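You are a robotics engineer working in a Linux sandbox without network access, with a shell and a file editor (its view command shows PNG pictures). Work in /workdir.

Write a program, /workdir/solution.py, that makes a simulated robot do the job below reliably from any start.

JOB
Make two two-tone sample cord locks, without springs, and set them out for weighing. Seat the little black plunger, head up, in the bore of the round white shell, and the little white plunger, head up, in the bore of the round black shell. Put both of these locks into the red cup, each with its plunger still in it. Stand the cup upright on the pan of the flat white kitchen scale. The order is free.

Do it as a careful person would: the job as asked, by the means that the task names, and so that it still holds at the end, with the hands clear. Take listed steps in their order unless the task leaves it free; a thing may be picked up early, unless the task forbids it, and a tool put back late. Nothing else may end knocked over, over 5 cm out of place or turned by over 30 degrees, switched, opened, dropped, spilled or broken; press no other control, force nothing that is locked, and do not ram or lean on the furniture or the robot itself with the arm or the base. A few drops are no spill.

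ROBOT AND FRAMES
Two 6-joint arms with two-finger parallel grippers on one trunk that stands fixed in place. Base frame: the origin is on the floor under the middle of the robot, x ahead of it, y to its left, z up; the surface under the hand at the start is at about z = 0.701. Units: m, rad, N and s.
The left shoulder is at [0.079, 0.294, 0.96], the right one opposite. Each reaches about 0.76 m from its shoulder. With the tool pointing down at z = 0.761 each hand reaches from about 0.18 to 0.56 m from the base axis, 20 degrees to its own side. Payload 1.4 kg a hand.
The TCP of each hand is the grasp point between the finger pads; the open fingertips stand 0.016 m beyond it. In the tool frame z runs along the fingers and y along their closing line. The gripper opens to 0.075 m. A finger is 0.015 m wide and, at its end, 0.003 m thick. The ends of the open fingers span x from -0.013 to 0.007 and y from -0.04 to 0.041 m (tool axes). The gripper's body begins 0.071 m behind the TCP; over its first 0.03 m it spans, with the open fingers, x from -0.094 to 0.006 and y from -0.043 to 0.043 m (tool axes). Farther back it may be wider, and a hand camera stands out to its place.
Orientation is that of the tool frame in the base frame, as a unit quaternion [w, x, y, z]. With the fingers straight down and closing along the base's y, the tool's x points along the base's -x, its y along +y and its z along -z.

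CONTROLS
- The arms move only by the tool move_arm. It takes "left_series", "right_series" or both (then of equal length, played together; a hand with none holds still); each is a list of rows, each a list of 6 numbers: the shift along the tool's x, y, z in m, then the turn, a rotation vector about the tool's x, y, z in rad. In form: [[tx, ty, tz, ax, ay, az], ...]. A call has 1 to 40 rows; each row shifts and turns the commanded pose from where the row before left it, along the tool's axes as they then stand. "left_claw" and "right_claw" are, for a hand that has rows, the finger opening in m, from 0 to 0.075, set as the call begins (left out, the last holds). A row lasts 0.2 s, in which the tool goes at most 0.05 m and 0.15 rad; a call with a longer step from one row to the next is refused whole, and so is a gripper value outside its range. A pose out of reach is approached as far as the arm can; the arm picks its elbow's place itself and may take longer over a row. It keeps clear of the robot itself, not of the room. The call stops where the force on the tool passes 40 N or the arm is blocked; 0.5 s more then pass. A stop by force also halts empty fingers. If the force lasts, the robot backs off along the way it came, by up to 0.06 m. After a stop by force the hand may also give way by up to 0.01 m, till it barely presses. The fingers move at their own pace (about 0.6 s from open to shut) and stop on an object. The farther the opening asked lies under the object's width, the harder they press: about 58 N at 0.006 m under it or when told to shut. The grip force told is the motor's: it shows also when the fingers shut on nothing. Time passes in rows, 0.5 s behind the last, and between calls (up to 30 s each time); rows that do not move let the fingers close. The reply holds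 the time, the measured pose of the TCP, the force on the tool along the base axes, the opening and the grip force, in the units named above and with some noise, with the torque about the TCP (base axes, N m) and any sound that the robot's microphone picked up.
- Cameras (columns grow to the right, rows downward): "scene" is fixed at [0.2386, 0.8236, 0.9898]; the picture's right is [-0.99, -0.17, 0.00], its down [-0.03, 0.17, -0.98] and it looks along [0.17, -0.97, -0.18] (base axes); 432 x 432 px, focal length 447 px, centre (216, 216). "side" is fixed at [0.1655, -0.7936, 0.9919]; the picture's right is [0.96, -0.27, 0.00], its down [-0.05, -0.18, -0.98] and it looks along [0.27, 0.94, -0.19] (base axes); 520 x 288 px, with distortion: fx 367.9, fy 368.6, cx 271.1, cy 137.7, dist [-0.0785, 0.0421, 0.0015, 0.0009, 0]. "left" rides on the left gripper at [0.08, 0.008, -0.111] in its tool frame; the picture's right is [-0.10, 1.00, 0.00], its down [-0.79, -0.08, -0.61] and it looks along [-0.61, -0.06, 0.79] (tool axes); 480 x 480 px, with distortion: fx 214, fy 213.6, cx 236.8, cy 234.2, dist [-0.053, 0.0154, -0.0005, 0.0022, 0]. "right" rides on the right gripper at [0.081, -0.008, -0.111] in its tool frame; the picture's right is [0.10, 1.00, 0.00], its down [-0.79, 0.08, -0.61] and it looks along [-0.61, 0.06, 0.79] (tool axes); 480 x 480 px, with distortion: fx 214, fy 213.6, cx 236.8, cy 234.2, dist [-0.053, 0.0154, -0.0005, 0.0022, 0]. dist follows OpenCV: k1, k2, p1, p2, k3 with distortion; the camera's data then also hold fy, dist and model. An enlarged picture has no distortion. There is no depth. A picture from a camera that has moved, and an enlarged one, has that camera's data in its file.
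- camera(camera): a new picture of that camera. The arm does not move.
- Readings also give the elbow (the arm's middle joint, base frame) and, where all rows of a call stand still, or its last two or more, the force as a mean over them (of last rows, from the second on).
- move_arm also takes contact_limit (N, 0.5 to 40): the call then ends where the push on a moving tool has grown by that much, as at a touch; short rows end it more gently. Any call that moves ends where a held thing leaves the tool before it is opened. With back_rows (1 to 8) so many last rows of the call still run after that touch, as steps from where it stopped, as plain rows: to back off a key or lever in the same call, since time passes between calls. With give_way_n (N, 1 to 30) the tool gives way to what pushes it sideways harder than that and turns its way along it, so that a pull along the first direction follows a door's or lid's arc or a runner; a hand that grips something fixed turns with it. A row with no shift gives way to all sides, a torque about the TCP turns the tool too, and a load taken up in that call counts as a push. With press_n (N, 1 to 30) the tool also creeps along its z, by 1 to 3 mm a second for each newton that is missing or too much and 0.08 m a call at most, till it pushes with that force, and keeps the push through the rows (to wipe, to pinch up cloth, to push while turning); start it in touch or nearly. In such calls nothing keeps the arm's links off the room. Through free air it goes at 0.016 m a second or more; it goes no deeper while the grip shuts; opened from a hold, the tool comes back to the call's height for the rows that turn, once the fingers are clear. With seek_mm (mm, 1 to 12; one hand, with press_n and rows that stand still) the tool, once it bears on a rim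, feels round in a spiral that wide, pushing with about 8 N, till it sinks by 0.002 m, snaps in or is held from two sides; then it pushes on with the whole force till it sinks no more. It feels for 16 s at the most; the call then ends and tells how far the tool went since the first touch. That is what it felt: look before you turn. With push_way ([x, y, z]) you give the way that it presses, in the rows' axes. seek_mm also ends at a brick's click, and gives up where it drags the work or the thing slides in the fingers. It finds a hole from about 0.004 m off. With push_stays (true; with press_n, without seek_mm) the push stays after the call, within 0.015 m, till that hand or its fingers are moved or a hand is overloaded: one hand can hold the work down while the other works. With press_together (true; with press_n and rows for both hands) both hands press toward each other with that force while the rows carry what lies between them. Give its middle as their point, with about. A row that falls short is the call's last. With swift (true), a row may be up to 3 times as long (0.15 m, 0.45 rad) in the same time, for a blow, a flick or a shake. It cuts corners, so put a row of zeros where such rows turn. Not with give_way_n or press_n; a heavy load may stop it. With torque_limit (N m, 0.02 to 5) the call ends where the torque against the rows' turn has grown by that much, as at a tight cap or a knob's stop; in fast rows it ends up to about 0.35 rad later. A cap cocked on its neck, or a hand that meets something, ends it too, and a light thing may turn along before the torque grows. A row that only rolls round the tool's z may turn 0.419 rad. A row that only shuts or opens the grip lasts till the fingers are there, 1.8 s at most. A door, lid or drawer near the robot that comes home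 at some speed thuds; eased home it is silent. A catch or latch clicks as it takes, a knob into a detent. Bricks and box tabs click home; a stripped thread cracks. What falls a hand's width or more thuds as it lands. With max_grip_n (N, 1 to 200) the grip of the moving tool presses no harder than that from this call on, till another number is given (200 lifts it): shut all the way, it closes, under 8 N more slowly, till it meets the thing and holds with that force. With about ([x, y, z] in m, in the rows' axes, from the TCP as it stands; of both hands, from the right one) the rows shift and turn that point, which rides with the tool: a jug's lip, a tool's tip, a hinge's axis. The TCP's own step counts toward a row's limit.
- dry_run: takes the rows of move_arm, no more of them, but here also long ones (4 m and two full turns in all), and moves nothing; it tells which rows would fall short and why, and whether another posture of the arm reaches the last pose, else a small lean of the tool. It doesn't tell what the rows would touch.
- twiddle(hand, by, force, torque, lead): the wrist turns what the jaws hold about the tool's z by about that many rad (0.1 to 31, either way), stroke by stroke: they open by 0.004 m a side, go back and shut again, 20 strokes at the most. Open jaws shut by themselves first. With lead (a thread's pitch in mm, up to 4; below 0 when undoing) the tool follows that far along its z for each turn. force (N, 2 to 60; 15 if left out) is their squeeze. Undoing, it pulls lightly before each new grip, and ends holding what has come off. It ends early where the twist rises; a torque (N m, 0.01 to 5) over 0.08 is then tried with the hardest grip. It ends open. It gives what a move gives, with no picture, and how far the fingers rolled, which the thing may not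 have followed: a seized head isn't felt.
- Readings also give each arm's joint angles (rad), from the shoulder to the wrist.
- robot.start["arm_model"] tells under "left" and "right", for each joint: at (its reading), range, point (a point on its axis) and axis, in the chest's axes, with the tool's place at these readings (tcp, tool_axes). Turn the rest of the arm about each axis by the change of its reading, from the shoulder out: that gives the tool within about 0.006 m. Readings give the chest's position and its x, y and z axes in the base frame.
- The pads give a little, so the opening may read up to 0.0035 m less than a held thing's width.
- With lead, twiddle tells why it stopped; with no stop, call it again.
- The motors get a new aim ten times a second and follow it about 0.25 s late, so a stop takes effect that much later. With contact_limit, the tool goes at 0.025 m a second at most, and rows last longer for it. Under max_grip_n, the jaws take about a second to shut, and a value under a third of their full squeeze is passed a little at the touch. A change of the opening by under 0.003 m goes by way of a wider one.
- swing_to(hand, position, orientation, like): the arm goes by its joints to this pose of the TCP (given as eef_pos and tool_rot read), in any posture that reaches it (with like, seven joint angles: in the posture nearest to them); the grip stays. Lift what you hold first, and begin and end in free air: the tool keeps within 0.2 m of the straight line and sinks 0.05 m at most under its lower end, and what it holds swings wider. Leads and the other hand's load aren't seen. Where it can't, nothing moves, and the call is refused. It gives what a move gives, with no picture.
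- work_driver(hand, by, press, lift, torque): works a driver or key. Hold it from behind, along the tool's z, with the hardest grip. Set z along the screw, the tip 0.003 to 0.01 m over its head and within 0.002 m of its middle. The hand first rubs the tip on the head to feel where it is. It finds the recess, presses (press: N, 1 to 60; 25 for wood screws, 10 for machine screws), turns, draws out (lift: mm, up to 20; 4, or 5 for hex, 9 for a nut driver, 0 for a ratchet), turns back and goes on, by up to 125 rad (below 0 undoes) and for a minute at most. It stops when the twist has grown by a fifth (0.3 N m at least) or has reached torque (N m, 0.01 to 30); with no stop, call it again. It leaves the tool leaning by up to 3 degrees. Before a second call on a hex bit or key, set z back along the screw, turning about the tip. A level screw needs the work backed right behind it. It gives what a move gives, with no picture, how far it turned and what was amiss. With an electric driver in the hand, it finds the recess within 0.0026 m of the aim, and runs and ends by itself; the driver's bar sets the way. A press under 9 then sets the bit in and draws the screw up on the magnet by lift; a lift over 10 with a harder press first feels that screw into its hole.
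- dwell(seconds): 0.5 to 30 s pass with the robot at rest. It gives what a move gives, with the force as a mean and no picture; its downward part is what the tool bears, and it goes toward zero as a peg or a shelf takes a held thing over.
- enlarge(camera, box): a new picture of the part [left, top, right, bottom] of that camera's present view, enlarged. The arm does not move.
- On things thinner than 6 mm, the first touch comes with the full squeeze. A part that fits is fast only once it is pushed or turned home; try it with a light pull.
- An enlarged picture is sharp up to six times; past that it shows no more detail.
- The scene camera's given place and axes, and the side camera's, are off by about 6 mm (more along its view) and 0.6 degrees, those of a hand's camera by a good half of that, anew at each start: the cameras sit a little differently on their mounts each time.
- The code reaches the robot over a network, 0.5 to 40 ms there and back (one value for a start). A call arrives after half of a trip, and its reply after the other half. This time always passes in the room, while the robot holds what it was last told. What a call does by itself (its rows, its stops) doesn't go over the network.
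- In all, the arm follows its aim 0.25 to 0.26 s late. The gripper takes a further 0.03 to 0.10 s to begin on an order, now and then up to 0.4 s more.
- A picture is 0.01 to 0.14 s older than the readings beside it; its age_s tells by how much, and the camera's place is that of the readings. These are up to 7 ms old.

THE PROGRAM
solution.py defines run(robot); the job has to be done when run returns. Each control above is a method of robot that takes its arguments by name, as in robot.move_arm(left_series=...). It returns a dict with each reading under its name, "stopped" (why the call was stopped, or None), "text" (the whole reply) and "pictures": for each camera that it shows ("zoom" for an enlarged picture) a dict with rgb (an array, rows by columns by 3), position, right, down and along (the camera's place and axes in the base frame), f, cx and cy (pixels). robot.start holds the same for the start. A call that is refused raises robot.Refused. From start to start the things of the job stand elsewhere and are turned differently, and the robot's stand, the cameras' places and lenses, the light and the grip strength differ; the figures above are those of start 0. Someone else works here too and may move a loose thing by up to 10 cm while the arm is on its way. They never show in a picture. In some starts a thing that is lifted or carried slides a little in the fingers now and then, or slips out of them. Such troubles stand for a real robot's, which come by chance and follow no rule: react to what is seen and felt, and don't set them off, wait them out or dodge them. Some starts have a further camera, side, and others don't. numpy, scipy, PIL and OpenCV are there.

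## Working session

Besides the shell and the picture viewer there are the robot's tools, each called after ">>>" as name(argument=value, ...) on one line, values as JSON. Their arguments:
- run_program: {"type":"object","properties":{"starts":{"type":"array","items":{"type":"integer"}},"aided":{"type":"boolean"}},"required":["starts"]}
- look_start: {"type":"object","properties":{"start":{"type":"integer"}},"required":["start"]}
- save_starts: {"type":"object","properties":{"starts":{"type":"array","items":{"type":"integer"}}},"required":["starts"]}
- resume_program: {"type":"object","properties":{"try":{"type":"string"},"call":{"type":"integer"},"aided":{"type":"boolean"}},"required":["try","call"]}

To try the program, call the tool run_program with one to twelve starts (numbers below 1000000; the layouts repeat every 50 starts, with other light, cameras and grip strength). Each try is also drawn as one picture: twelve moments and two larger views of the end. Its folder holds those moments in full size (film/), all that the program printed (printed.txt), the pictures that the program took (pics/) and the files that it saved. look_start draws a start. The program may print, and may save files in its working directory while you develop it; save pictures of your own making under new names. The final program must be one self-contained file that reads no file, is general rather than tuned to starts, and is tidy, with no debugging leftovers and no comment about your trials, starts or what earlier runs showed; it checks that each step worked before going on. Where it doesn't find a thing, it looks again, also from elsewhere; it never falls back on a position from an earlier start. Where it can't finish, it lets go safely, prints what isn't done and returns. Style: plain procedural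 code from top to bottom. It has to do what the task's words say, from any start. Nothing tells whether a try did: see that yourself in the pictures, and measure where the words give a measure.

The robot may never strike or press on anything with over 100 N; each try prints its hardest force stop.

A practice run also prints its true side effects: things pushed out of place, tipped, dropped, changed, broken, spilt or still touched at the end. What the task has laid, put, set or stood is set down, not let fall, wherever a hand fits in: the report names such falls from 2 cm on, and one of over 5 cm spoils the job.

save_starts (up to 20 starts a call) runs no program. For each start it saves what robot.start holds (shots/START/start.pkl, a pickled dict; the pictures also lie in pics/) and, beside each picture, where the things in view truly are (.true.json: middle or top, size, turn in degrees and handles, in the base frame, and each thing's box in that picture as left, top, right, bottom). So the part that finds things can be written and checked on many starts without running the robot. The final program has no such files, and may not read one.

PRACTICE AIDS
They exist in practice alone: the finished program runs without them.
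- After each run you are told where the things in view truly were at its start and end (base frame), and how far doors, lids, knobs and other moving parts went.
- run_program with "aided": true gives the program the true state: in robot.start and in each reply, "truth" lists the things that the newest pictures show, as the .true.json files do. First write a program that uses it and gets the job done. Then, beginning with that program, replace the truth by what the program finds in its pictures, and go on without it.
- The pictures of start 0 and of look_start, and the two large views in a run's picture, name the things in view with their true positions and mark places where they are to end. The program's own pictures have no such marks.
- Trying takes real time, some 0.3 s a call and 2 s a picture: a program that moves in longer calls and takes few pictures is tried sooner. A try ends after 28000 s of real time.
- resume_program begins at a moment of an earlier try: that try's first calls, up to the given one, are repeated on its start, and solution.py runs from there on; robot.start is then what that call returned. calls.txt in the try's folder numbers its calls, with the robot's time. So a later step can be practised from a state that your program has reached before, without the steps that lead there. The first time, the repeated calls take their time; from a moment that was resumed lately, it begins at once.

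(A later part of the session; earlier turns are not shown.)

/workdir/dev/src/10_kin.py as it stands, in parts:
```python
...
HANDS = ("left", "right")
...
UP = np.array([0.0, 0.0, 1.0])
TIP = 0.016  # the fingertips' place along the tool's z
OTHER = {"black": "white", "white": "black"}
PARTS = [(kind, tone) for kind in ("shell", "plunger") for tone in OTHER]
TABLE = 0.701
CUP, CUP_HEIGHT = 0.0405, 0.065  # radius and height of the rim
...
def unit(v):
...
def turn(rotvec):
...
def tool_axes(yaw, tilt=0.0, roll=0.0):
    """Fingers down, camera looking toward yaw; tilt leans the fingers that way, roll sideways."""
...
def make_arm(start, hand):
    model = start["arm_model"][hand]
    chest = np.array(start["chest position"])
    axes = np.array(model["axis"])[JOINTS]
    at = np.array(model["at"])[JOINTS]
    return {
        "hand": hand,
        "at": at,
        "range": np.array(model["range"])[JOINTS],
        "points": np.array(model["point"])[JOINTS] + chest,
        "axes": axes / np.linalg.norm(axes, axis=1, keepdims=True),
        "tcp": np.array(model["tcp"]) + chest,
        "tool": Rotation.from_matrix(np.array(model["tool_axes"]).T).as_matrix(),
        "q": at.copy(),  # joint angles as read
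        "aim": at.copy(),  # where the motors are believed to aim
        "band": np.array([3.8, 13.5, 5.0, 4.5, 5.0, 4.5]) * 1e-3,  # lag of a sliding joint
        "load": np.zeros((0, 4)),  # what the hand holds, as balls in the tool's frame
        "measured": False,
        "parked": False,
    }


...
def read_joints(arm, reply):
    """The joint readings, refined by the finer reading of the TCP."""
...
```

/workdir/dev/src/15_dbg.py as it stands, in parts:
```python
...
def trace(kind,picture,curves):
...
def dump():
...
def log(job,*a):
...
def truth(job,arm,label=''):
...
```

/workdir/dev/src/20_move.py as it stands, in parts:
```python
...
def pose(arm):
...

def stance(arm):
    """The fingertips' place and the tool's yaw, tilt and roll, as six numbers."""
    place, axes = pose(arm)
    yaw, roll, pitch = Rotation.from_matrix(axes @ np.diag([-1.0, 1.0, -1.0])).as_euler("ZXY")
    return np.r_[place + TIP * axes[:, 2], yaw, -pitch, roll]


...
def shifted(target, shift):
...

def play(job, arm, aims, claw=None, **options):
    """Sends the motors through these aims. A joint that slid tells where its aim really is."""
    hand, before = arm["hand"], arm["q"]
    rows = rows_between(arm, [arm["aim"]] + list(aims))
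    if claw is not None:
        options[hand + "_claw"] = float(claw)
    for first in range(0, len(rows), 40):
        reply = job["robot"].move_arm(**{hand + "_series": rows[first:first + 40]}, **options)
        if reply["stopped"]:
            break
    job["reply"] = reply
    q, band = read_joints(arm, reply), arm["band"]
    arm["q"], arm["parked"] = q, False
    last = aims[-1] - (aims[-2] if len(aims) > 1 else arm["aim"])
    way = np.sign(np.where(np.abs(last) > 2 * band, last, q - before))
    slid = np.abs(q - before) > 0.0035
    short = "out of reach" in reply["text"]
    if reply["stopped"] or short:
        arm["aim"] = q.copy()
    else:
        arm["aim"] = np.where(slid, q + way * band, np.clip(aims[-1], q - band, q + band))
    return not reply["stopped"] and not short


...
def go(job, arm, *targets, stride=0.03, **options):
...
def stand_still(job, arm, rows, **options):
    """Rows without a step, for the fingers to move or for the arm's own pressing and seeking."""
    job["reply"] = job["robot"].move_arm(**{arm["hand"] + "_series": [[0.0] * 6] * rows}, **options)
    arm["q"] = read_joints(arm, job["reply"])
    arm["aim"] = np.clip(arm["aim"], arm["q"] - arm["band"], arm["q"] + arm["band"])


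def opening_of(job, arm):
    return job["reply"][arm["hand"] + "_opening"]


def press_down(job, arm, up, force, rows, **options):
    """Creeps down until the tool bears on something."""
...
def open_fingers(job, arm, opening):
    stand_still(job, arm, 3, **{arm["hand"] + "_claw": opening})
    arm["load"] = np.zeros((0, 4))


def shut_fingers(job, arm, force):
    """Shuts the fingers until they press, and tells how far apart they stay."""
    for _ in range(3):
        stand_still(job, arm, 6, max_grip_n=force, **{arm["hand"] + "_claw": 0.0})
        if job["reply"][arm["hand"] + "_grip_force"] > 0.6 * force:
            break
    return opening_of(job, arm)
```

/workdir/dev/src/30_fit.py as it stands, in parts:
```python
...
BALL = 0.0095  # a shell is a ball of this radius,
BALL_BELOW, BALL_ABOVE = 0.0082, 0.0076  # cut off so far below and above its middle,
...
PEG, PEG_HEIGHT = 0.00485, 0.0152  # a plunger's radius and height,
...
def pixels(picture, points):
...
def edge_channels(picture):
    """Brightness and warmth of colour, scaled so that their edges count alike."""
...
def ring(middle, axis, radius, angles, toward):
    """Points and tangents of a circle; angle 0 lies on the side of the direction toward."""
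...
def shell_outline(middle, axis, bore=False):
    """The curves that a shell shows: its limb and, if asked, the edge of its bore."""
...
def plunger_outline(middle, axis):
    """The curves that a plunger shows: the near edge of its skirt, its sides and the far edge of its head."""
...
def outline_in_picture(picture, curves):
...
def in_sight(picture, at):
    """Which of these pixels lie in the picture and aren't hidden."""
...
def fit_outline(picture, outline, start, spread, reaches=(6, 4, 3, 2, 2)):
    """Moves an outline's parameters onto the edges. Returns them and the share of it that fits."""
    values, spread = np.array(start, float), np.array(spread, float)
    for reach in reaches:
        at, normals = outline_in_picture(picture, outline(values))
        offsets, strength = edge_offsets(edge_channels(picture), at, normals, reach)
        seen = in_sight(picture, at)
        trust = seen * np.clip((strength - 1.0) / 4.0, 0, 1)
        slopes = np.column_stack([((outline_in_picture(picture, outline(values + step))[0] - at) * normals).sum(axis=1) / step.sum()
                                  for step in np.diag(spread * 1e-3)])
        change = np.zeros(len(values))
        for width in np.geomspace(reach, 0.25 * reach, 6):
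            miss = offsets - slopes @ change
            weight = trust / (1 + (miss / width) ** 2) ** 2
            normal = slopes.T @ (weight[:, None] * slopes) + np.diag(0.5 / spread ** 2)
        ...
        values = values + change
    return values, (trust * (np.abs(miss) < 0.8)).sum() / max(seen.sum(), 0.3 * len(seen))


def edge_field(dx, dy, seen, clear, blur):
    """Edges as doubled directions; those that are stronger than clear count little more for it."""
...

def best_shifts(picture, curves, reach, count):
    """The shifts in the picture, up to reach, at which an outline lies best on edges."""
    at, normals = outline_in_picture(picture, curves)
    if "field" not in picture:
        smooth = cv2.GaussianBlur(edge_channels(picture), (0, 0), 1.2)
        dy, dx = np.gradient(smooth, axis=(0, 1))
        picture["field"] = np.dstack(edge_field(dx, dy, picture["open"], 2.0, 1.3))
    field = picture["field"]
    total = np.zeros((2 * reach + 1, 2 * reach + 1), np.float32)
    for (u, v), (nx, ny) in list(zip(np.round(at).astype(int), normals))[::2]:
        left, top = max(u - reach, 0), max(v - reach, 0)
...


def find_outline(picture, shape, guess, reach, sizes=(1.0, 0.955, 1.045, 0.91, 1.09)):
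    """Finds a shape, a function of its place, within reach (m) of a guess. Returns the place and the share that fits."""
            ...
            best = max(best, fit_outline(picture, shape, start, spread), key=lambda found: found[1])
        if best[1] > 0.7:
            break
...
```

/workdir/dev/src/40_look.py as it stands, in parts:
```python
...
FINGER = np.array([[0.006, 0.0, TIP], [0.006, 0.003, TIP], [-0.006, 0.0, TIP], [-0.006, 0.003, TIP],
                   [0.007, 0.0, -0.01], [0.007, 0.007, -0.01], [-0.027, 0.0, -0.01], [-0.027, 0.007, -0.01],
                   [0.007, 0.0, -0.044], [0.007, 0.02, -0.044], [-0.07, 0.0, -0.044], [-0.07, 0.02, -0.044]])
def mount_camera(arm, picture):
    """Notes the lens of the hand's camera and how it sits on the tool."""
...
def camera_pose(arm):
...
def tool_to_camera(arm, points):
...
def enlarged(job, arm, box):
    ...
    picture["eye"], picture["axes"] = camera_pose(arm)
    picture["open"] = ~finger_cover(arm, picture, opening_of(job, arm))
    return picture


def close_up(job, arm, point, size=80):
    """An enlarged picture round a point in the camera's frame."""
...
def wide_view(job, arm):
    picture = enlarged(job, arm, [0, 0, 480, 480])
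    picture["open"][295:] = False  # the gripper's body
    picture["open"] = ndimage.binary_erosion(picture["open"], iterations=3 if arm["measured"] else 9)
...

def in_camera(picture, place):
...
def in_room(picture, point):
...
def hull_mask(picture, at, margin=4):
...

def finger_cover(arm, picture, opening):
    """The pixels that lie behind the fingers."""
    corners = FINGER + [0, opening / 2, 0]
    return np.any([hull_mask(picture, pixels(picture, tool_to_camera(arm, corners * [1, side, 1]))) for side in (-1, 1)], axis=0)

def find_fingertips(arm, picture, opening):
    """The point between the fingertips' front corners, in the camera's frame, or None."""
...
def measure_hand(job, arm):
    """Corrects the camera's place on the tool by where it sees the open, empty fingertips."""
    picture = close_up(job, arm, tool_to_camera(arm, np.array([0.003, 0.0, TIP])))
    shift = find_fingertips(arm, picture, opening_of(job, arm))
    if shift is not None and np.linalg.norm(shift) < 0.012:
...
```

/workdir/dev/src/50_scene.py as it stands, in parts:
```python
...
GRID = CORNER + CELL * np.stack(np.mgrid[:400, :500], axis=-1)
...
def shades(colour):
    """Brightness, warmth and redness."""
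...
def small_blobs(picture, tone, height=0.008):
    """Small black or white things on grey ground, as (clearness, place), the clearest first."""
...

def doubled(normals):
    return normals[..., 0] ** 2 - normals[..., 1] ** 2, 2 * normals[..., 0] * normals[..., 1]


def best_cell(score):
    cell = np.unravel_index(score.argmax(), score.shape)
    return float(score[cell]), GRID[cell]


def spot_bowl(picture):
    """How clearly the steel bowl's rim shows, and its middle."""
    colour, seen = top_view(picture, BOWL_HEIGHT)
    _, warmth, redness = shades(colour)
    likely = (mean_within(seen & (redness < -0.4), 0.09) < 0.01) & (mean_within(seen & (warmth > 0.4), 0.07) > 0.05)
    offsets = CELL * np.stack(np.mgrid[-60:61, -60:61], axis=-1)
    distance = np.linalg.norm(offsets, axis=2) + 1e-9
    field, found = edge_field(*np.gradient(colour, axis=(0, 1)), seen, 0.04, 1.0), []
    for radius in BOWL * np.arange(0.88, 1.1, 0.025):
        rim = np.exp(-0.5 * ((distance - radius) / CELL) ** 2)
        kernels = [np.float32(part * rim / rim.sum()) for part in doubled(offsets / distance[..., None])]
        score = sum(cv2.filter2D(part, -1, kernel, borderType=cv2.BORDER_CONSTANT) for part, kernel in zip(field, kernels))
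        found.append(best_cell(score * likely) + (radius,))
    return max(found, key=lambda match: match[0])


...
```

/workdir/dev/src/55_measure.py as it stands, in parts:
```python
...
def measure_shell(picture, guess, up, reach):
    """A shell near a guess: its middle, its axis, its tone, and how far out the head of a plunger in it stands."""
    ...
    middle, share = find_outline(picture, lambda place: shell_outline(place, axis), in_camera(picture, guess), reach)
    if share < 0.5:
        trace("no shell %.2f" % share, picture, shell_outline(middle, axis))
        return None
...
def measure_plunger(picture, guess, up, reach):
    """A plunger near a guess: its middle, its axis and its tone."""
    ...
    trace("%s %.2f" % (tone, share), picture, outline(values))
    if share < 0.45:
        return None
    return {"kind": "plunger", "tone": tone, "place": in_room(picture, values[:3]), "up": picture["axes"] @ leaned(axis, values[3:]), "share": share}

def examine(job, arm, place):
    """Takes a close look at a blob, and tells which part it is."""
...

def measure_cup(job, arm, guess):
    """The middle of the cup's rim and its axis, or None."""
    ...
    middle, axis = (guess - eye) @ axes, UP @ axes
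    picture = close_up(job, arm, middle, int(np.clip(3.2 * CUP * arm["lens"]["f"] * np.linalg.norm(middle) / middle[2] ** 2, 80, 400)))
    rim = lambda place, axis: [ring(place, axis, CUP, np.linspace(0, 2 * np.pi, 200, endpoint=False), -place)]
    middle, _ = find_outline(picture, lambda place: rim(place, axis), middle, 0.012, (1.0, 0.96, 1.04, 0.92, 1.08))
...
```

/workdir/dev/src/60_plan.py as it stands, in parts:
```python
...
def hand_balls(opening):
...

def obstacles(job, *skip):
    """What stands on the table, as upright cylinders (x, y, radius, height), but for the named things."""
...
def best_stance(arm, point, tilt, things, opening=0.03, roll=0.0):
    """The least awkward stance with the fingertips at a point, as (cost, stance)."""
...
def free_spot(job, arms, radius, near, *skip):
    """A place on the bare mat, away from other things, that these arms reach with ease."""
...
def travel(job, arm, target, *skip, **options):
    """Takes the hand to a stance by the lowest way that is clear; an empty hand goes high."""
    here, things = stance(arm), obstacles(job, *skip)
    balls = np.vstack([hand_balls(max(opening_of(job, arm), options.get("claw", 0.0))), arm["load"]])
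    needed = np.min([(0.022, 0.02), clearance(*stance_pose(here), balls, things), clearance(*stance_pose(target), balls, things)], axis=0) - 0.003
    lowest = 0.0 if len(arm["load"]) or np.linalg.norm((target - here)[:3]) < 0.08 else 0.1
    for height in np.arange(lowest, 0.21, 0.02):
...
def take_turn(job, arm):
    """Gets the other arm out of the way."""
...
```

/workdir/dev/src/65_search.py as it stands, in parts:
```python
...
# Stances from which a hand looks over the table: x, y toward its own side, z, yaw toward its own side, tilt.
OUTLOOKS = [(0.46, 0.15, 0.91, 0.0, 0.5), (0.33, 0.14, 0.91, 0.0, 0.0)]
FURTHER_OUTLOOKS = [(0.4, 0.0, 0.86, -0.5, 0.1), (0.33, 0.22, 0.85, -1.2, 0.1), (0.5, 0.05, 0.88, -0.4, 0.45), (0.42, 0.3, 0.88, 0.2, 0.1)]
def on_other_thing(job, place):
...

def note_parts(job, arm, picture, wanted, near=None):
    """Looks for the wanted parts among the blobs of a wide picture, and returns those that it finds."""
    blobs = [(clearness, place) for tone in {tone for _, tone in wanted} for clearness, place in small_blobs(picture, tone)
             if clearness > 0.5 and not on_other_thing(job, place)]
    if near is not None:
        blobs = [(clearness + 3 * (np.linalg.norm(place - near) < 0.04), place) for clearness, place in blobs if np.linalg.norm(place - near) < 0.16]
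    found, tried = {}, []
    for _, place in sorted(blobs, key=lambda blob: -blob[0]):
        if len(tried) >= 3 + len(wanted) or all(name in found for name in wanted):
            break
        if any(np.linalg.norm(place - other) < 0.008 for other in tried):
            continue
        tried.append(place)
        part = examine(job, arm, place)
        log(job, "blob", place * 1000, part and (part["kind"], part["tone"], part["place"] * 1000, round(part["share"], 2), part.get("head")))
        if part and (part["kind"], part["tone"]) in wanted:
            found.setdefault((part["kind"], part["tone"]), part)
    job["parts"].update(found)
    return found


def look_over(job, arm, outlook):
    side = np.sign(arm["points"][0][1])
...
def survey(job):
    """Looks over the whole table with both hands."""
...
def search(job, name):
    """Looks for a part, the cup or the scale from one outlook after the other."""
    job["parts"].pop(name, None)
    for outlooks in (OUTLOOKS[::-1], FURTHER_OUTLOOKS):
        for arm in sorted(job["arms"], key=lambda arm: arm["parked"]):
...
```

```bash
cd /workdir; python3 - <<'E'
import re
def sub(f,a,b):
    s=open(f).read(); assert s.count(a)==1,(f,a,s.count(a)); open(f,'w').write(s.replace(a,b))
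K='dev/src/10_kin.py';M='dev/src/20_move.py';F='dev/src/30_fit.py';LK='dev/src/40_look.py';ME='dev/src/55_measure.py';P='dev/src/60_plan.py';S='dev/src/65_search.py'
sub(K,'''        "load": np.zeros((0, 4)),  # what the hand holds, as balls in the tool's frame
''','''        "opening": start[hand + "_opening"],
        "held": None,  # what the hand holds: its name, and its middle and axis in the tool's frame
''')
sub(M,'''def stance(arm):
    """The fingertips' place and the tool's yaw, tilt and roll, as six numbers."""
    place, axes = pose(arm)
    yaw, roll, pitch = Rotation.from_matrix(axes @ np.diag([-1.0, 1.0, -1.0])).as_euler("ZXY")
    return np.r_[place + TIP * axes[:, 2], yaw, -pitch, roll]
''','''def stance_of(place, axes):
    """The fingertips' place and the tool's yaw, tilt and roll, as six numbers."""
    yaw, roll, pitch = Rotation.from_matrix(axes @ np.diag([-1.0, 1.0, -1.0])).as_euler("ZXY")
    return np.r_[place + TIP * axes[:, 2], yaw, -pitch, roll]


def stance(arm):
    return stance_of(*pose(arm))
''')
sub(M,'''    job["reply"] = reply
    q, band = read_joints(arm, reply), arm["band"]
    arm["q"], arm["parked"] = q, False
''','''    take_readings(job, arm, reply)
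    q, band = arm["q"], arm["band"]
''')
sub(M,'''def play(job,''','''def take_readings(job, arm, reply):
    job["reply"] = reply
    arm.update(q=read_joints(arm, reply), opening=reply[arm["hand"] + "_opening"], parked=False)
    if reply["stopped"] or "out of reach" in reply["text"]: log(job, "  STOP", reply["stopped"], [l for l in reply["text"].split("\\n") if "reach" in l])


def play(job,''')
sub(M,'''    job["reply"] = job["robot"].move_arm(**{arm["hand"] + "_series": [[0.0] * 6] * rows}, **options)
    arm["q"] = read_joints(arm, job["reply"])
''','''    take_readings(job, arm, job["robot"].move_arm(**{arm["hand"] + "_series": [[0.0] * 6] * rows}, **options))
''')
sub(M,'''def opening_of(job, arm):
    return job["reply"][arm["hand"] + "_opening"]


''','')
sub(M,'''    arm["load"] = np.zeros((0, 4))
''','''    arm["held"] = None
''')
sub(M,'''    return opening_of(job, arm)''','''    return arm["opening"]''')
sub(LK,'''    picture["open"] = ~finger_cover(arm, picture, opening_of(job, arm))
''','''    picture["open"] = ~finger_cover(arm, picture)
''')
sub(LK,'''def finger_cover(arm, picture, opening):
    """The pixels that lie behind the fingers."""
    corners = FINGER + [0, opening / 2, 0]
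''','''def hide_held(arm, picture):
    """Marks what lies behind a held part as hidden."""
    if arm["held"] and arm["held"]["name"] in PARTS:
        shape = plunger_outline if arm["held"]["name"][0] == "plunger" else shell_outline
        curves = shape(tool_to_camera(arm, arm["held"]["middle"]), arm["held"]["axis"] @ arm["eye_axes"])
        picture["open"] &= ~hull_mask(picture, outline_in_picture(picture, curves)[0])
    return picture


def finger_cover(arm, picture):
    """The pixels that lie behind the fingers."""
    corners = FINGER + [0, arm["opening"] / 2, 0]
''')
sub(LK,'''    picture = enlarged(job, arm, [0, 0, 480, 480])
''','''    picture = hide_held(arm, enlarged(job, arm, [0, 0, 480, 480]))
''')
sub(LK,'find_fingertips(arm, picture, opening_of(job, arm))','find_fingertips(arm, picture, arm["opening"])')
sub(F,'''def best_shifts(picture, curves, reach, count):
    """The shifts in the picture, up to reach, at which an outline lies best on edges."""
    at, normals = outline_in_picture(picture, curves)
    if "field" not in picture:
        smooth = cv2.GaussianBlur(edge_channels(picture), (0, 0), 1.2)
        dy, dx = np.gradient(smooth, axis=(0, 1))
        picture["field"] = np.dstack(edge_field(dx, dy, picture["open"], 2.0, 1.3))
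    field = picture["field"]
''','''def doubled(normals):
    return normals[..., 0] ** 2 - normals[..., 1] ** 2, 2 * normals[..., 0] * normals[..., 1]


def picture_field(picture):
    if "field" not in picture:
        dy, dx = np.gradient(cv2.GaussianBlur(edge_channels(picture), (0, 0), 1.2), axis=(0, 1))
        picture["field"] = np.dstack(edge_field(dx, dy, picture["open"], 2.0, 1.3))
    return picture["field"]


def agreement(picture, curves):
    """How well the picture's edges run along an outline, from 0 to 1."""
    at, normals = outline_in_picture(picture, curves)
    seen = in_sight(picture, at)
    across, down = np.round(at[seen]).astype(int).T
    return (picture_field(picture)[down, across] * np.column_stack(doubled(normals[seen]))).sum() / max(seen.sum(), 0.3 * len(seen))


def best_shifts(picture, curves, reach, count):
    """The shifts in the picture, up to reach, at which an outline lies best on edges."""
    at, normals = outline_in_picture(picture, curves)
    field = picture_field(picture)
''')
sub(F,'''    """Moves an outline's parameters onto the edges. Returns them and the share of it that fits."""''','''    """Moves an outline's parameters onto the edges. Returns them and how well it fits, from 0 to 1."""''')
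sub(F,'''    return values, (trust * (np.abs(miss) < 0.8)).sum() / max(seen.sum(), 0.3 * len(seen))
''','''    share = (trust * (np.abs(miss) < 0.8)).sum() / max(seen.sum(), 0.3 * len(seen))
    return values, (share + agreement(picture, outline(values))) / 2
''')
sub(F,'best[1] > 0.7','best[1] > 0.75')
sub('dev/src/50_scene.py','''def doubled(normals):
    return normals[..., 0] ** 2 - normals[..., 1] ** 2, 2 * normals[..., 0] * normals[..., 1]


''','')
s=open(ME).read()
a=s.index('def examine(');b=s.index('def measure_cup(')
s=s[:a]+'''def colourless(picture, middle):
    """Whether the thing at this place is black, grey or white."""
    at = pixels(picture, ring(middle, unit(middle), 0.003, np.arange(0, 6.28, 0.2), UP)[0])
    across, down = np.clip(np.round(at).astype(int), 0, 479).T
    _, warmth, redness = np.median(shades(np.log(picture["rgb"][down, across] + 8.0)), axis=1)
    return abs(warmth) < 0.27 and abs(redness) < 0.2


def look_at(job, arm, place):
    eye, axes = camera_pose(arm)
    return hide_held(arm, close_up(job, arm, (place - eye) @ axes))


def examine(job, arm, place):
    """Takes a close look at a blob, and tells which part it is."""
    picture = look_at(job, arm, place)
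    part = measure_shell(picture, place, UP, 0.007) or measure_plunger(picture, place, UP, 0.005)
    if part and colourless(picture, in_camera(picture, part["place"])):
        return part | {"range": np.linalg.norm(part["place"] - picture["eye"])}
    return None


def look_again(job, arm, part, reach=0.006):
    """Measures a part anew where it was just seen."""
    measure = measure_shell if part["kind"] == "shell" else measure_plunger
    found = measure(look_at(job, arm, part["place"]), part["place"], part["up"], reach)
    if found is None or found["tone"] != part["tone"]:
        return False
    part.update(found)
    return True


def measure_held(job, arm):
    """Measures anew where a held plunger sits between the fingers, and how it leans."""
    held = arm["held"]
    picture = close_up(job, arm, tool_to_camera(arm, held["middle"]))
    axis = lambda lean: np.array([np.sin(lean), 0.0, -np.cos(lean)])
    outline = lambda v: plunger_outline(tool_to_camera(arm, v[:3]), axis(v[3]) @ arm["eye_axes"])
    start = np.r_[held["middle"] * [1, 0, 1], np.arctan2(held["axis"][0], -held["axis"][2])]
    values, share = fit_outline(picture, outline, start, [0.002, 0.0007, 0.002, 0.1], (12, 8, 5, 3, 2, 2))
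    trace("held %.2f" % share, picture, outline(values))
    log(job, "  held", start * [1000, 1000, 1000, 57], values * [1000, 1000, 1000, 57], share)
    if share > 0.45:
        held.update(middle=values[:3], axis=axis(values[3]))
    return share > 0.45


'''+s[b:]
s=s.replace('''    if share < 0.5:
        trace("no shell''','''    if share < 0.55:
        trace("no shell''').replace('    if share < 0.45:\n        return None','    if share < 0.55:\n        return None')
s=s.replace('''    picture = close_up(job, arm, middle, int(np.clip(3.2 * CUP * arm["lens"]["f"] * np.linalg.norm(middle) / middle[2] ** 2, 80, 400)))
''','''    size = int(np.clip(3.2 * CUP * arm["lens"]["f"] * np.linalg.norm(middle) / middle[2] ** 2, 80, 400))
    picture = hide_held(arm, close_up(job, arm, middle, size))
''')
open(ME,'w').write(s)
sub(P,'''    balls = np.vstack([hand_balls(max(opening_of(job, arm), options.get("claw", 0.0))), arm["load"]])
''','''    balls = np.vstack([hand_balls(max(arm["opening"], options.get("claw", 0.0))), held_balls(arm["held"])])
''')
sub(P,'len(arm["load"])','arm["held"]')
sub(P,'''def obstacles(job''','''def held_balls(held):
    if held is None:
        return np.zeros((0, 4))
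    if held["name"] != "cup":
        return np.array([[*held["middle"], BALL]])
    rings = [ring(held["middle"] - depth * held["axis"], held["axis"], radius, np.arange(0, 6.2, 0.52), held["middle"])[0]
             for depth, radius in ((0.008, CUP - 0.008), (0.032, CUP - 0.011), (CUP_HEIGHT - 0.008, CUP - 0.014))]
    return np.column_stack([np.vstack(rings), np.full(36, 0.008)])


def obstacles(job''')
s=open(S).read()
a=s.index('def note_parts(');b=s.index('def look_over(')
s=s[:a]+'''def note_parts(job, arm, picture, wanted, near=None):
    """Looks for the wanted parts among the blobs of a wide picture, and returns those that it finds."""
    blobs = [(clearness, place) for tone in {tone for _, tone in wanted} for clearness, place in small_blobs(picture, tone)
             if clearness > 0.5 and not on_other_thing(job, place) and np.linalg.norm(place - picture["eye"]) < 0.5]
    if near is not None:
        blobs = [(clearness + 3 * (np.linalg.norm(place - near) < 0.04), place) for clearness, place in blobs if np.linalg.norm(place - near) < 0.16]
    found, tried = {}, []
    for _, place in sorted(blobs, key=lambda blob: -blob[0]):
        if len(tried) >= 3 + len(wanted) or all(name in found for name in wanted):
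            break
        if any(np.linalg.norm(place - other) < 0.008 for other in tried):
            continue
        tried.append(place)
        part = examine(job, arm, place)
        log(job, "  blob", (place * 1000).round(), part and (part["kind"], part["tone"], (part["place"] * 1000).round(), round(float(part["share"]), 2), part.get("head")))
        if part and (part["kind"], part["tone"]) in wanted:
            found.setdefault((part["kind"], part["tone"]), part)
    job["parts"].update(found)
    return found


'''+s[b:]
s=s.replace('OUTLOOKS = [(0.46, 0.15, 0.91, 0.0, 0.5), (0.33, 0.14, 0.91, 0.0, 0.0)]','OUTLOOKS = [(0.33, 0.14, 0.91, 0.0, 0.0), (0.46, 0.15, 0.91, 0.0, 0.5)]').replace('(OUTLOOKS[::-1], FURTHER','(OUTLOOKS, FURTHER')
open(S,'w').write(s)
E
cat > dev/src/70_parts.py <<'E'


# ---------------------------------------------------------------- handling the small parts

STANDS = {"plunger": PEG_HEIGHT / 2, "shell": BALL_BELOW}  # a part's middle over the ground
GRIP_AT = {"plunger": 0.002, "shell": -0.002}  # the fingertips over its middle
WIDTH = {"plunger": 2 * PEG, "shell": 2 * BALL}
OPENING, GRIP, HOVER = 0.03, 15, 0.04
TILTS = (-0.3, -0.1, 0.1, 0.3, 0.5, 0.7)


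def grip_point(kind, place):
    return np.r_[place[:2], TABLE + STANDS[kind] + GRIP_AT[kind]]


def part_stance(job, arm, name, tilt):
    held = [arm["held"]["name"]] if arm["held"] else []
    return best_stance(arm, grip_point(name[0], job["parts"][name]["place"]), tilt, obstacles(job, name, *held))


def easiest(job, cost_of, tilts=TILTS):
    """The arm and the tilt for which something costs least, as (cost, arm, tilt)."""
    return min(((cost_of(arm, tilt) + 0.2 * arm["parked"], arm, tilt) for arm in job["arms"] for tilt in tilts), key=lambda choice: choice[0])


def held_place(arm):
    place, axes = pose(arm)
    return place + axes @ arm["held"]["middle"]


def carrying(arm, target, goal, up=UP):
    """The stance, turned like a target as nearly as may be, in which the held thing stands upright with its middle at a goal."""
    axes = tool_axes(*target[3:])
    axes = turn(np.cross(axes @ arm["held"]["axis"], up)) @ axes
    return stance_of(goal - axes @ arm["held"]["middle"], axes)


def still_held(job, arm):
    """Whether the hand still holds its part; if not, the part is taken to lie under it."""
    name = arm["held"]["name"]
    job["parts"][name]["place"] = np.r_[held_place(arm)[:2], TABLE + STANDS[name[0]]]
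    if arm["opening"] < 0.6 * WIDTH[name[0]]:
        log(job, "LOST", name, arm["opening"])
        truth(job, arm)
        arm["held"] = None
    return arm["held"] is not None


def lift(job, arm, height, **options):
    return go(job, arm, shifted(stance(arm), height * UP), stride=0.015, **options)


def come_over(job, arm, name, tilt):
    """Brings the hand over a part and finds the part from there. Returns the stance for working at it, or None."""
    take_turn(job, arm)
    skip, claw = ([arm["held"]["name"]], {}) if arm["held"] else ([], {"claw": OPENING})
    for _ in range(3):
        before = job["parts"][name]["place"]
        cost, target = part_stance(job, arm, name, tilt)
        log(job, "over", arm["hand"], name, cost, target)
        if cost == np.inf or not travel(job, arm, shifted(target, HOVER * UP), *skip, **claw):
            return None
        if not arm["held"] and not arm["measured"]:
            measure_hand(job, arm)
        if not note_parts(job, arm, wide_view(job, arm), [name], before):
            del job["parts"][name]
            return None
        shift = (job["parts"][name]["place"] - before) * [1, 1, 0]
        if np.linalg.norm(shift) < 0.02:
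            return shifted(target, shift)
    return None


def pick_up(job, arm, name, tilt):
    """Steers the fingers round a part by sight, grips it and lifts it."""
    target = come_over(job, arm, name, tilt)
    if target is None or not arm["measured"]:
        return False
    part = job["parts"][name]
    for step in range(6):
        goal = part["place"] + GRIP_AT[name[0]] * part["up"]
        miss = (goal - stance(arm)[:3]) @ tool_axes(target[3])
        log(job, "  miss", miss * 1000, part["up"] * 57, part["share"])
        if np.abs(miss).max() < 0.0013:
            break
        go(job, arm, np.r_[goal + (0.012 if np.abs(miss[:2]).max() > 0.004 or step == 0 else 0.0) * UP, target[3:]], stride=0.015)
        if not look_again(job, arm, part):
            lift(job, arm, HOVER)
            return False
    place, axes = pose(arm)
    width = shut_fingers(job, arm, GRIP)
    log(job, "  grip", width * 1000)
    if not -0.0035 < width - WIDTH[name[0]] < 0.001:
        open_fingers(job, arm, OPENING)
        lift(job, arm, HOVER)
        return False
    arm["held"] = {"name": name, "middle": (part["place"] - place) @ axes * [1, 0, 1], "axis": part["up"] @ axes}
    lift(job, arm, 0.025)
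    truth(job, arm, "lifted")
    return still_held(job, arm)


def set_down(job, arm, spot):
    """Stands the held part on the mat."""
    name = arm["held"]["name"]
    tilt = np.arctan2(-arm["held"]["axis"][0], -arm["held"]["axis"][2])
    _, target = best_stance(arm, grip_point(name[0], spot), tilt, obstacles(job, name))
    target = carrying(arm, target, spot + STANDS[name[0]] * UP)
    log(job, "set down", name, target)
    travel(job, arm, shifted(target, 0.02 * UP), name)
    if still_held(job, arm):
        press_down(job, arm, UP, 1.5, 1)
    if arm["held"] and still_held(job, arm):
        log(job, "  down at", held_place(arm) * 1000)
        open_fingers(job, arm, OPENING)
    lift(job, arm, HOVER)
    truth(job, arm, "set")


def shift_part(job, name):
    """Stands a part where both arms reach it with ease."""
    spot = free_spot(job, job["arms"], BALL, job["parts"][name]["place"], name)
    there = lambda arm, tilt: best_stance(arm, grip_point(name[0], spot), tilt, obstacles(job, name))[0]
    cost, arm, tilt = easiest(job, lambda arm, tilt: part_stance(job, arm, name, tilt)[0] + there(arm, tilt))
    log(job, "SHIFT", name, spot, cost, arm["hand"], tilt)
    if pick_up(job, arm, name, tilt):
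        set_down(job, arm, spot)


def follow_shell(job, arm, shell):
    """Measures the place of a shell that the held plunger partly hides."""
    picture = look_at(job, arm, shell["place"])
    axis = shell["up"] @ picture["axes"]
    middle, share = find_outline(picture, lambda place: shell_outline(place, axis, True), in_camera(picture, shell["place"]), 0.005, (1.0,))
    trace("follow %.2f" % share, picture, shell_outline(middle, axis, True))
    if share > 0.45:
        shell["place"] = in_room(picture, middle)
    return share > 0.45


def enter_bore(job, arm, shell, target):
    """Brings the held plunger over a shell's bore and feels it in."""
    over = lambda gap: shell["place"] + (BALL_ABOVE + gap + PEG_HEIGHT / 2) * shell["up"]
    go(job, arm, carrying(arm, target, over(0.012), shell["up"]), stride=0.015)
    if not (still_held(job, arm) and measure_held(job, arm) and look_again(job, arm, shell)):
        return False
    for _ in range(4):
        go(job, arm, carrying(arm, target, over(0.0025), shell["up"]), stride=0.01)
        if not (still_held(job, arm) and follow_shell(job, arm, shell)):
            return False
        miss = (over(0.0025) - held_place(arm)) @ tool_axes(target[3])
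        log(job, "  bore miss", miss * 1000, shell["up"] * 57)
        if np.linalg.norm(miss[:2]) < 0.0016:
            break
    truth(job, arm, "over")
    press_down(job, arm, shell["up"], 3, 3, seek_mm=3)
    miss = (held_place(arm) - over(0.0)) @ tool_axes(target[3])
    log(job, "  sought", miss * 1000)
    truth(job, arm, "sought")
    if not (still_held(job, arm) and follow_shell(job, arm, shell)):
        return False
    miss = (held_place(arm) - over(0.0)) @ tool_axes(target[3])
    log(job, "  seen", miss * 1000)
    return np.linalg.norm(miss[:2]) < 0.0035 and miss[2] > 0.004


def seat_plunger(job, tone):
    """Puts the plunger of the other tone into the shell of this one."""
    shell, plunger = ("shell", tone), ("plunger", OTHER[tone])
    costs = lambda arm, tilt: [part_stance(job, arm, name, tilt)[0] for name in (shell, plunger)]
    cost, arm, tilt = easiest(job, lambda arm, tilt: np.dot(costs(arm, tilt), [1.0, 0.5]) + 2 * (tilt - 0.25) ** 2)
    log(job, "SEAT", tone, cost, arm["hand"], tilt)
    if cost > 3:
        middle = free_spot(job, job["arms"], BALL, job["parts"][shell]["place"], shell)
        return shift_part(job, max((shell, plunger), key=lambda name: np.linalg.norm((job["parts"][name]["place"] - middle)[:2])))
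    if not pick_up(job, arm, plunger, tilt):
        return
    target = come_over(job, arm, shell, tilt)
    for _ in range(3):
        if target is None or not arm["held"]:
            break
        if enter_bore(job, arm, job["parts"][shell], target):
            open_fingers(job, arm, OPENING)
            lift(job, arm, 0.03)
            look_again(job, arm, job["parts"][shell])
            log(job, "  head", job["parts"][shell]["head"])
            truth(job, arm, "seated")
            if job["parts"][shell]["head"] is not None:
                del job["parts"][plunger]
            return
        lift(job, arm, 0.025)
        target = come_over(job, arm, shell, tilt) if arm["held"] and still_held(job, arm) else None
    if arm["held"] and still_held(job, arm):
        set_down(job, arm, free_spot(job, [arm], PEG, held_place(arm), plunger))
E
cat > dev/exp_a.py <<'E'


def start_job(robot):
    job = {"robot": robot, "reply": robot.start, "arms": [make_arm(robot.start, hand) for hand in HANDS], "parts": {},
           "cup": None, "scale": None, "bowls": np.zeros((0, 4)), "box": np.zeros((0, 4)), "bare": np.zeros(GRID.shape[:2], bool)}
    for arm in job["arms"]:
        mount_camera(arm, robot.start["pictures"][arm["hand"]])
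    return job
def run(robot):
    job=start_job(robot)
    try:
        survey(job)
        for tone in OTHER:
            for _ in range(4):
                shell,plunger=("shell",tone),("plunger",OTHER[tone])
                if shell not in job['parts']: log(job,'SEARCH',shell);search(job,shell)
                if job['parts'][shell]['head'] is not None: break
                if plunger not in job['parts']: log(job,'SEARCH',plunger);search(job,plunger)
                if plunger not in job['parts']: break
                seat_plunger(job,tone)
        print('RESULT',{k:v.get('head') for k,v in job['parts'].items()})
        pickle.dump({k:v for k,v in job.items() if k!='robot'},open('job.pkl','wb'))
    finally: dump()
E
sed -i 's/if k not in(.field.,.channels.)/if k not in("field","channels")/' dev/src/15_dbg.py; grep -n "opening_of\|\"load\"" dev/src/*; dev/mk.sh dev/exp_a.py
```

```text
(no output)
```

>>> run_program(starts=[0,1,2,3], aided=true)

```text
start 0: the program ran to its end; ended at 245 s after 215 calls; force stops 0; side effects: none; picture: runs/025_start0/film.png
truly, at the start (base frame, m): cord lock plunger middle [0.312, -0.017, 0.709], turned -18.0 degrees; shell bore top [0.344, 0.056, 0.702], turned -69.0 degrees; cord lock plunger middle [0.287, -0.134, 0.709], turned 135.0 degrees; shell bore top [0.244, 0.106, 0.702], turned -97.0 degrees; cord lock shell middle [0.244, 0.106, 0.709], turned -97.0 degrees; red cup for rejects middle [0.46, 0.14, 0.734], turned -90.0 degrees; cord lock shell middle [0.344, 0.056, 0.709], turned -69.0 degrees; kitchen scale pan top [0.658, 0.11, 0.719], turned -90.0 degrees; cord lock middle [0.458, 0.279, 0.718], turned 20.0 degrees; cord lock middle [0.473, 0.259, 0.718], turned -3.0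 degrees; captive push button middle [0.459, 0.301, 0.724], slid to -0.0 (shut 0.0, open 0.003); cord lock middle [0.491, 0.259, 0.718], turned -14.0 degrees; cord lock middle [0.459, 0.301, 0.717], turned -157.0 degrees; captive push button middle [0.493, 0.266, 0.716], slid to -0.0 (shut 0.0, open 0.003); cord lock middle [0.489, 0.298, 0.718], turned 122.0 degrees; cord lock middle [0.463, 0.326, 0.718], turned 151.0 degrees
truly, at the end (base frame, m): cord lock plunger middle [0.326, 0.132, 0.706], turned -141.0 degrees; shell bore top [0.346, 0.058, 0.702], turned -77.0 degrees; cord lock plunger middle [0.248, 0.103, 0.716], turned 133.0 degrees; shell bore top [0.247, 0.103, 0.702], turned -98.0 degrees; cord lock shell middle [0.247, 0.103, 0.709], turned -98.0 degrees; red cup for rejects middle [0.46, 0.14, 0.734], turned -90.0 degrees; cord lock shell middle [0.346, 0.058, 0.709], turned -77.0 degrees; kitchen scale pan top [0.658, 0.11, 0.719], turned -90.0 degrees; small spring middle [0.402, 0.033, 0.703], turned 48.0 degrees; small spring middle [0.405, 0.026, 0.703], turned -121.0 degrees; cord lock middle [0.473, 0.259, 0.718], turned -3.0 degrees; cord lock middle [0.491, 0.259, 0.718], turned -14.0 degrees; captive push button middle [0.493, 0.266, 0.716], slid to -0.0 (shut 0.0, open 0.003); cord lock middle [0.489, 0.298, 0.718], turned 122.0 degrees; cord lock middle [0.508, 0.281, 0.718], turned -173.0 degrees; kitchen scale tare button middle [0.554, 0.055, 0.72], slid to -0.0 (shut 0.0, open 0.002)
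truly, parts that move: captive push button slides from 0 (shut) to 3 (open) mm: -0 at the start, -0 to -0 on the way, -0 at the end; kitchen scale tare button slides from 0 (shut) to 2 (open) mm: -0 at the start, -0 to -0 on the way, -0 at the end
RESULT {('shell', 'white'): None, ('shell', 'black'): np.float64(0.01301473868692529), ('plunger', 'black'): None}

start 1: the program ran to its end; ended at 123 s after 133 calls; force stops 0; side effects: none; picture: runs/025_start1/film.png
truly, at the start (base frame, m): cord lock plunger middle [0.341, -0.04, 0.709], turned -123.0 degrees; shell bore top [0.316, 0.046, 0.702], turned -124.0 degrees; cord lock plunger middle [0.261, -0.028, 0.709], turned -68.0 degrees; shell bore top [0.368, 0.05, 0.702], turned -14.0 degrees; cord lock shell middle [0.368, 0.05, 0.709], turned -14.0 degrees; red cup for rejects middle [0.51, 0.09, 0.734], turned -90.0 degrees; cord lock shell middle [0.316, 0.046, 0.709], turned -124.0 degrees; kitchen scale pan top [0.708, 0.06, 0.719], turned -90.0 degrees; captive push button middle [0.509, 0.251, 0.724], slid to -0.0 (shut 0.0, open 0.003); cord lock middle [0.508, 0.229, 0.718], turned 20.0 degrees; cord lock middle [0.509, 0.251, 0.717], turned -157.0 degrees; cord lock middle [0.513, 0.276, 0.718], turned 151.0 degrees; captive push button middle [0.51, 0.283, 0.717], slid to -0.0 (shut 0.0, open 0.003); cord lock middle [0.523, 0.209, 0.718], turned -3.0 degrees; captive push button middle [0.522, 0.217, 0.716], slid to -0.0 (shut 0.0, open 0.003); cord lock middle [0.532, 0.274, 0.718], turned 180.0 degrees
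truly, at the end (base frame, m): cord lock plunger middle [0.317, 0.045, 0.711], turned -89.0 degrees; shell bore top [0.317, 0.045, 0.702], turned -125.0 degrees; cord lock plunger middle [0.261, -0.028, 0.709], turned -68.0 degrees; shell bore top [0.368, 0.05, 0.702], turned -14.0 degrees; cord lock shell middle [0.368, 0.05, 0.709], turned -14.0 degrees; red cup for rejects middle [0.51, 0.09, 0.734], turned -90.0 degrees; cord lock shell middle [0.317, 0.045, 0.709], turned -125.0 degrees; kitchen scale pan top [0.708, 0.06, 0.719], turned -90.0 degrees; cord lock middle [0.523, 0.209, 0.718], turned -3.0 degrees; cord lock middle [0.508, 0.229, 0.718], turned 20.0 degrees; captive push button middle [0.522, 0.217, 0.716], slid to -0.0 (shut 0.0, open 0.003); cord lock middle [0.541, 0.209, 0.718], turned -14.0 degrees; captive push button middle [0.509, 0.251, 0.724], slid to -0.0 (shut 0.0, open 0.003); cord lock middle [0.509, 0.251, 0.717], turned -157.0 degrees; captive push button middle [0.543, 0.216, 0.716], slid to -0.0 (shut 0.0, open 0.003); kitchen scale tare button middle [0.604, 0.005, 0.72], slid to -0.0 (shut 0.0, open 0.002)
truly, parts that move: captive push button slides from 0 (shut) to 3 (open) mm: -0 at the start, -0 to -0 on the way, -0 at the end; kitchen scale tare button slides from 0 (shut) to 2 (open) mm: -0 at the start, -0 to -0 on the way, -0 at the end
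RESULT {('shell', 'black'): None, ('shell', 'white'): np.float64(0.008309746248505282)}

start 2: the program ran to its end; ended at 162 s after 123 calls; force stops 0; side effects: none; picture: runs/025_start2/film.png
truly, at the start (base frame, m): cord lock plunger middle [0.303, 0.046, 0.709], turned 101.0 degrees; shell bore top [0.396, 0.047, 0.702], turned 139.0 degrees; cord lock plunger middle [0.333, -0.121, 0.709], turned 163.0 degrees; shell bore top [0.44, 0.181, 0.702], turned -18.0 degrees; cord lock shell middle [0.44, 0.181, 0.709], turned -18.0 degrees; red cup for rejects middle [0.51, 0.14, 0.734], turned -90.0 degrees; cord lock shell middle [0.396, 0.047, 0.709], turned 139.0 degrees; kitchen scale pan top [0.708, 0.11, 0.719], turned -90.0 degrees; cord lock middle [0.508, 0.279, 0.718], turned 20.0 degrees; captive push button middle [0.509, 0.3, 0.724], slid to -0.0 (shut 0.0, open 0.003); cord lock middle [0.523, 0.259, 0.718], turned -3.0 degrees; cord lock middle [0.509, 0.3, 0.717], turned -157.0 degrees; cord lock middle [0.513, 0.326, 0.718], turned 151.0 degrees; cord lock middle [0.541, 0.259, 0.718], turned -14.0 degrees; cord lock middle [0.539, 0.298, 0.718], turned 122.0 degrees; cord lock middle [0.532, 0.324, 0.718], turned 180.0 degrees
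truly, at the end (base frame, m): cord lock plunger middle [0.398, 0.046, 0.711], turned 102.0 degrees; shell bore top [0.398, 0.046, 0.702], turned 139.0 degrees; cord lock plunger middle [0.379, 0.204, 0.716], turned -158.0 degrees; shell bore top [0.379, 0.204, 0.702], turned 23.0 degrees; cord lock shell middle [0.379, 0.204, 0.709], turned 23.0 degrees; red cup for rejects middle [0.51, 0.14, 0.734], turned -90.0 degrees; cord lock shell middle [0.398, 0.046, 0.709], turned 139.0 degrees; kitchen scale pan top [0.708, 0.11, 0.719], turned -90.0 degrees; small spring middle [0.438, 0.025, 0.703], turned -76.0 degrees; small spring middle [0.446, 0.018, 0.703], turned -4.0 degrees; small spring middle [0.452, 0.094, 0.703], turned -145.0 degrees; small spring middle [0.456, 0.086, 0.703], turned -84.0 degrees; small spring middle [0.468, 0.075, 0.703], turned 104.0 degrees; small spring middle [0.471, 0.067, 0.703], turned 34.0 degrees; small spring middle [0.479, 0.078, 0.703], turned -148.0 degrees; small spring middle [0.494, 0.044, 0.703], turned -85.0 degrees
truly, parts that move: captive push button slides from 0 (shut) to 3 (open) mm: -0 at the start, -0 to -0 on the way, -0 at the end; kitchen scale tare button slides from 0 (shut) to 2 (open) mm: -0 at the start, -0 to -0 on the way, -0 at the end
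RESULT {('shell', 'white'): np.float64(0.008242468523888274), ('shell', 'black'): np.float64(0.013257896468912057)}

start 3: the program ran to its end; ended at 140 s after 118 calls; force stops 0; side effects: none; picture: runs/025_start3/film.png
truly, at the start (base frame, m): cord lock plunger middle [0.282, 0.036, 0.709], turned -89.0 degrees; shell bore top [0.288, 0.262, 0.702], turned 109.0 degrees; cord lock plunger middle [0.269, -0.068, 0.709], turned -19.0 degrees; shell bore top [0.399, 0.109, 0.702], turned 107.0 degrees; cord lock shell middle [0.399, 0.109, 0.709], turned 107.0 degrees; red cup for rejects middle [0.51, 0.19, 0.734], turned -90.0 degrees; cord lock shell middle [0.288, 0.262, 0.709], turned 109.0 degrees; kitchen scale pan top [0.708, 0.16, 0.719], turned -90.0 degrees; cord lock middle [0.508, 0.329, 0.718], turned 20.0 degrees; cord lock middle [0.509, 0.35, 0.717], turned -157.0 degrees; cord lock middle [0.523, 0.309, 0.718], turned -3.0 degrees; cord lock middle [0.513, 0.376, 0.718], turned 151.0 degrees; cord lock middle [0.541, 0.309, 0.718], turned -14.0 degrees; cord lock middle [0.532, 0.374, 0.718], turned 180.0 degrees; cord lock middle [0.539, 0.348, 0.718], turned 122.0 degrees; cord lock middle [0.527, 0.398, 0.718], turned -66.0 degrees
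truly, at the end (base frame, m): cord lock plunger middle [0.288, 0.262, 0.711], turned -69.0 degrees; shell bore top [0.288, 0.262, 0.702], turned 110.0 degrees; cord lock plunger middle [0.342, 0.152, 0.716], turned -10.0 degrees; shell bore top [0.343, 0.152, 0.702], turned 168.0 degrees; cord lock shell middle [0.343, 0.152, 0.709], turned 168.0 degrees; red cup for rejects middle [0.51, 0.19, 0.734], turned -90.0 degrees; cord lock shell middle [0.288, 0.262, 0.709], turned 110.0 degrees; kitchen scale pan top [0.708, 0.16, 0.719], turned -90.0 degrees; cord lock middle [0.508, 0.329, 0.718], turned 20.0 degrees; cord lock middle [0.509, 0.35, 0.717], turned -157.0 degrees; cord lock middle [0.523, 0.309, 0.718], turned -3.0 degrees; cord lock middle [0.513, 0.376, 0.718], turned 151.0 degrees; cord lock middle [0.541, 0.309, 0.718], turned -14.0 degrees; cord lock middle [0.539, 0.348, 0.718], turned 122.0 degrees; cord lock middle [0.532, 0.374, 0.718], turned 180.0 degrees; cord lock middle [0.527, 0.398, 0.718], turned -66.0 degrees
truly, parts that move: captive push button slides from 0 (shut) to 3 (open) mm: -0 at the start, -0 to -0 on the way, -0 at the end; kitchen scale tare button slides from 0 (shut) to 2 (open) mm: -0 at the start, -0 to -0 on the way, -0 at the end
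RESULT {('shell', 'black'): np.float64(0.013222308857672227), ('shell', 'white'): np.float64(0.008892132023149755)}
```

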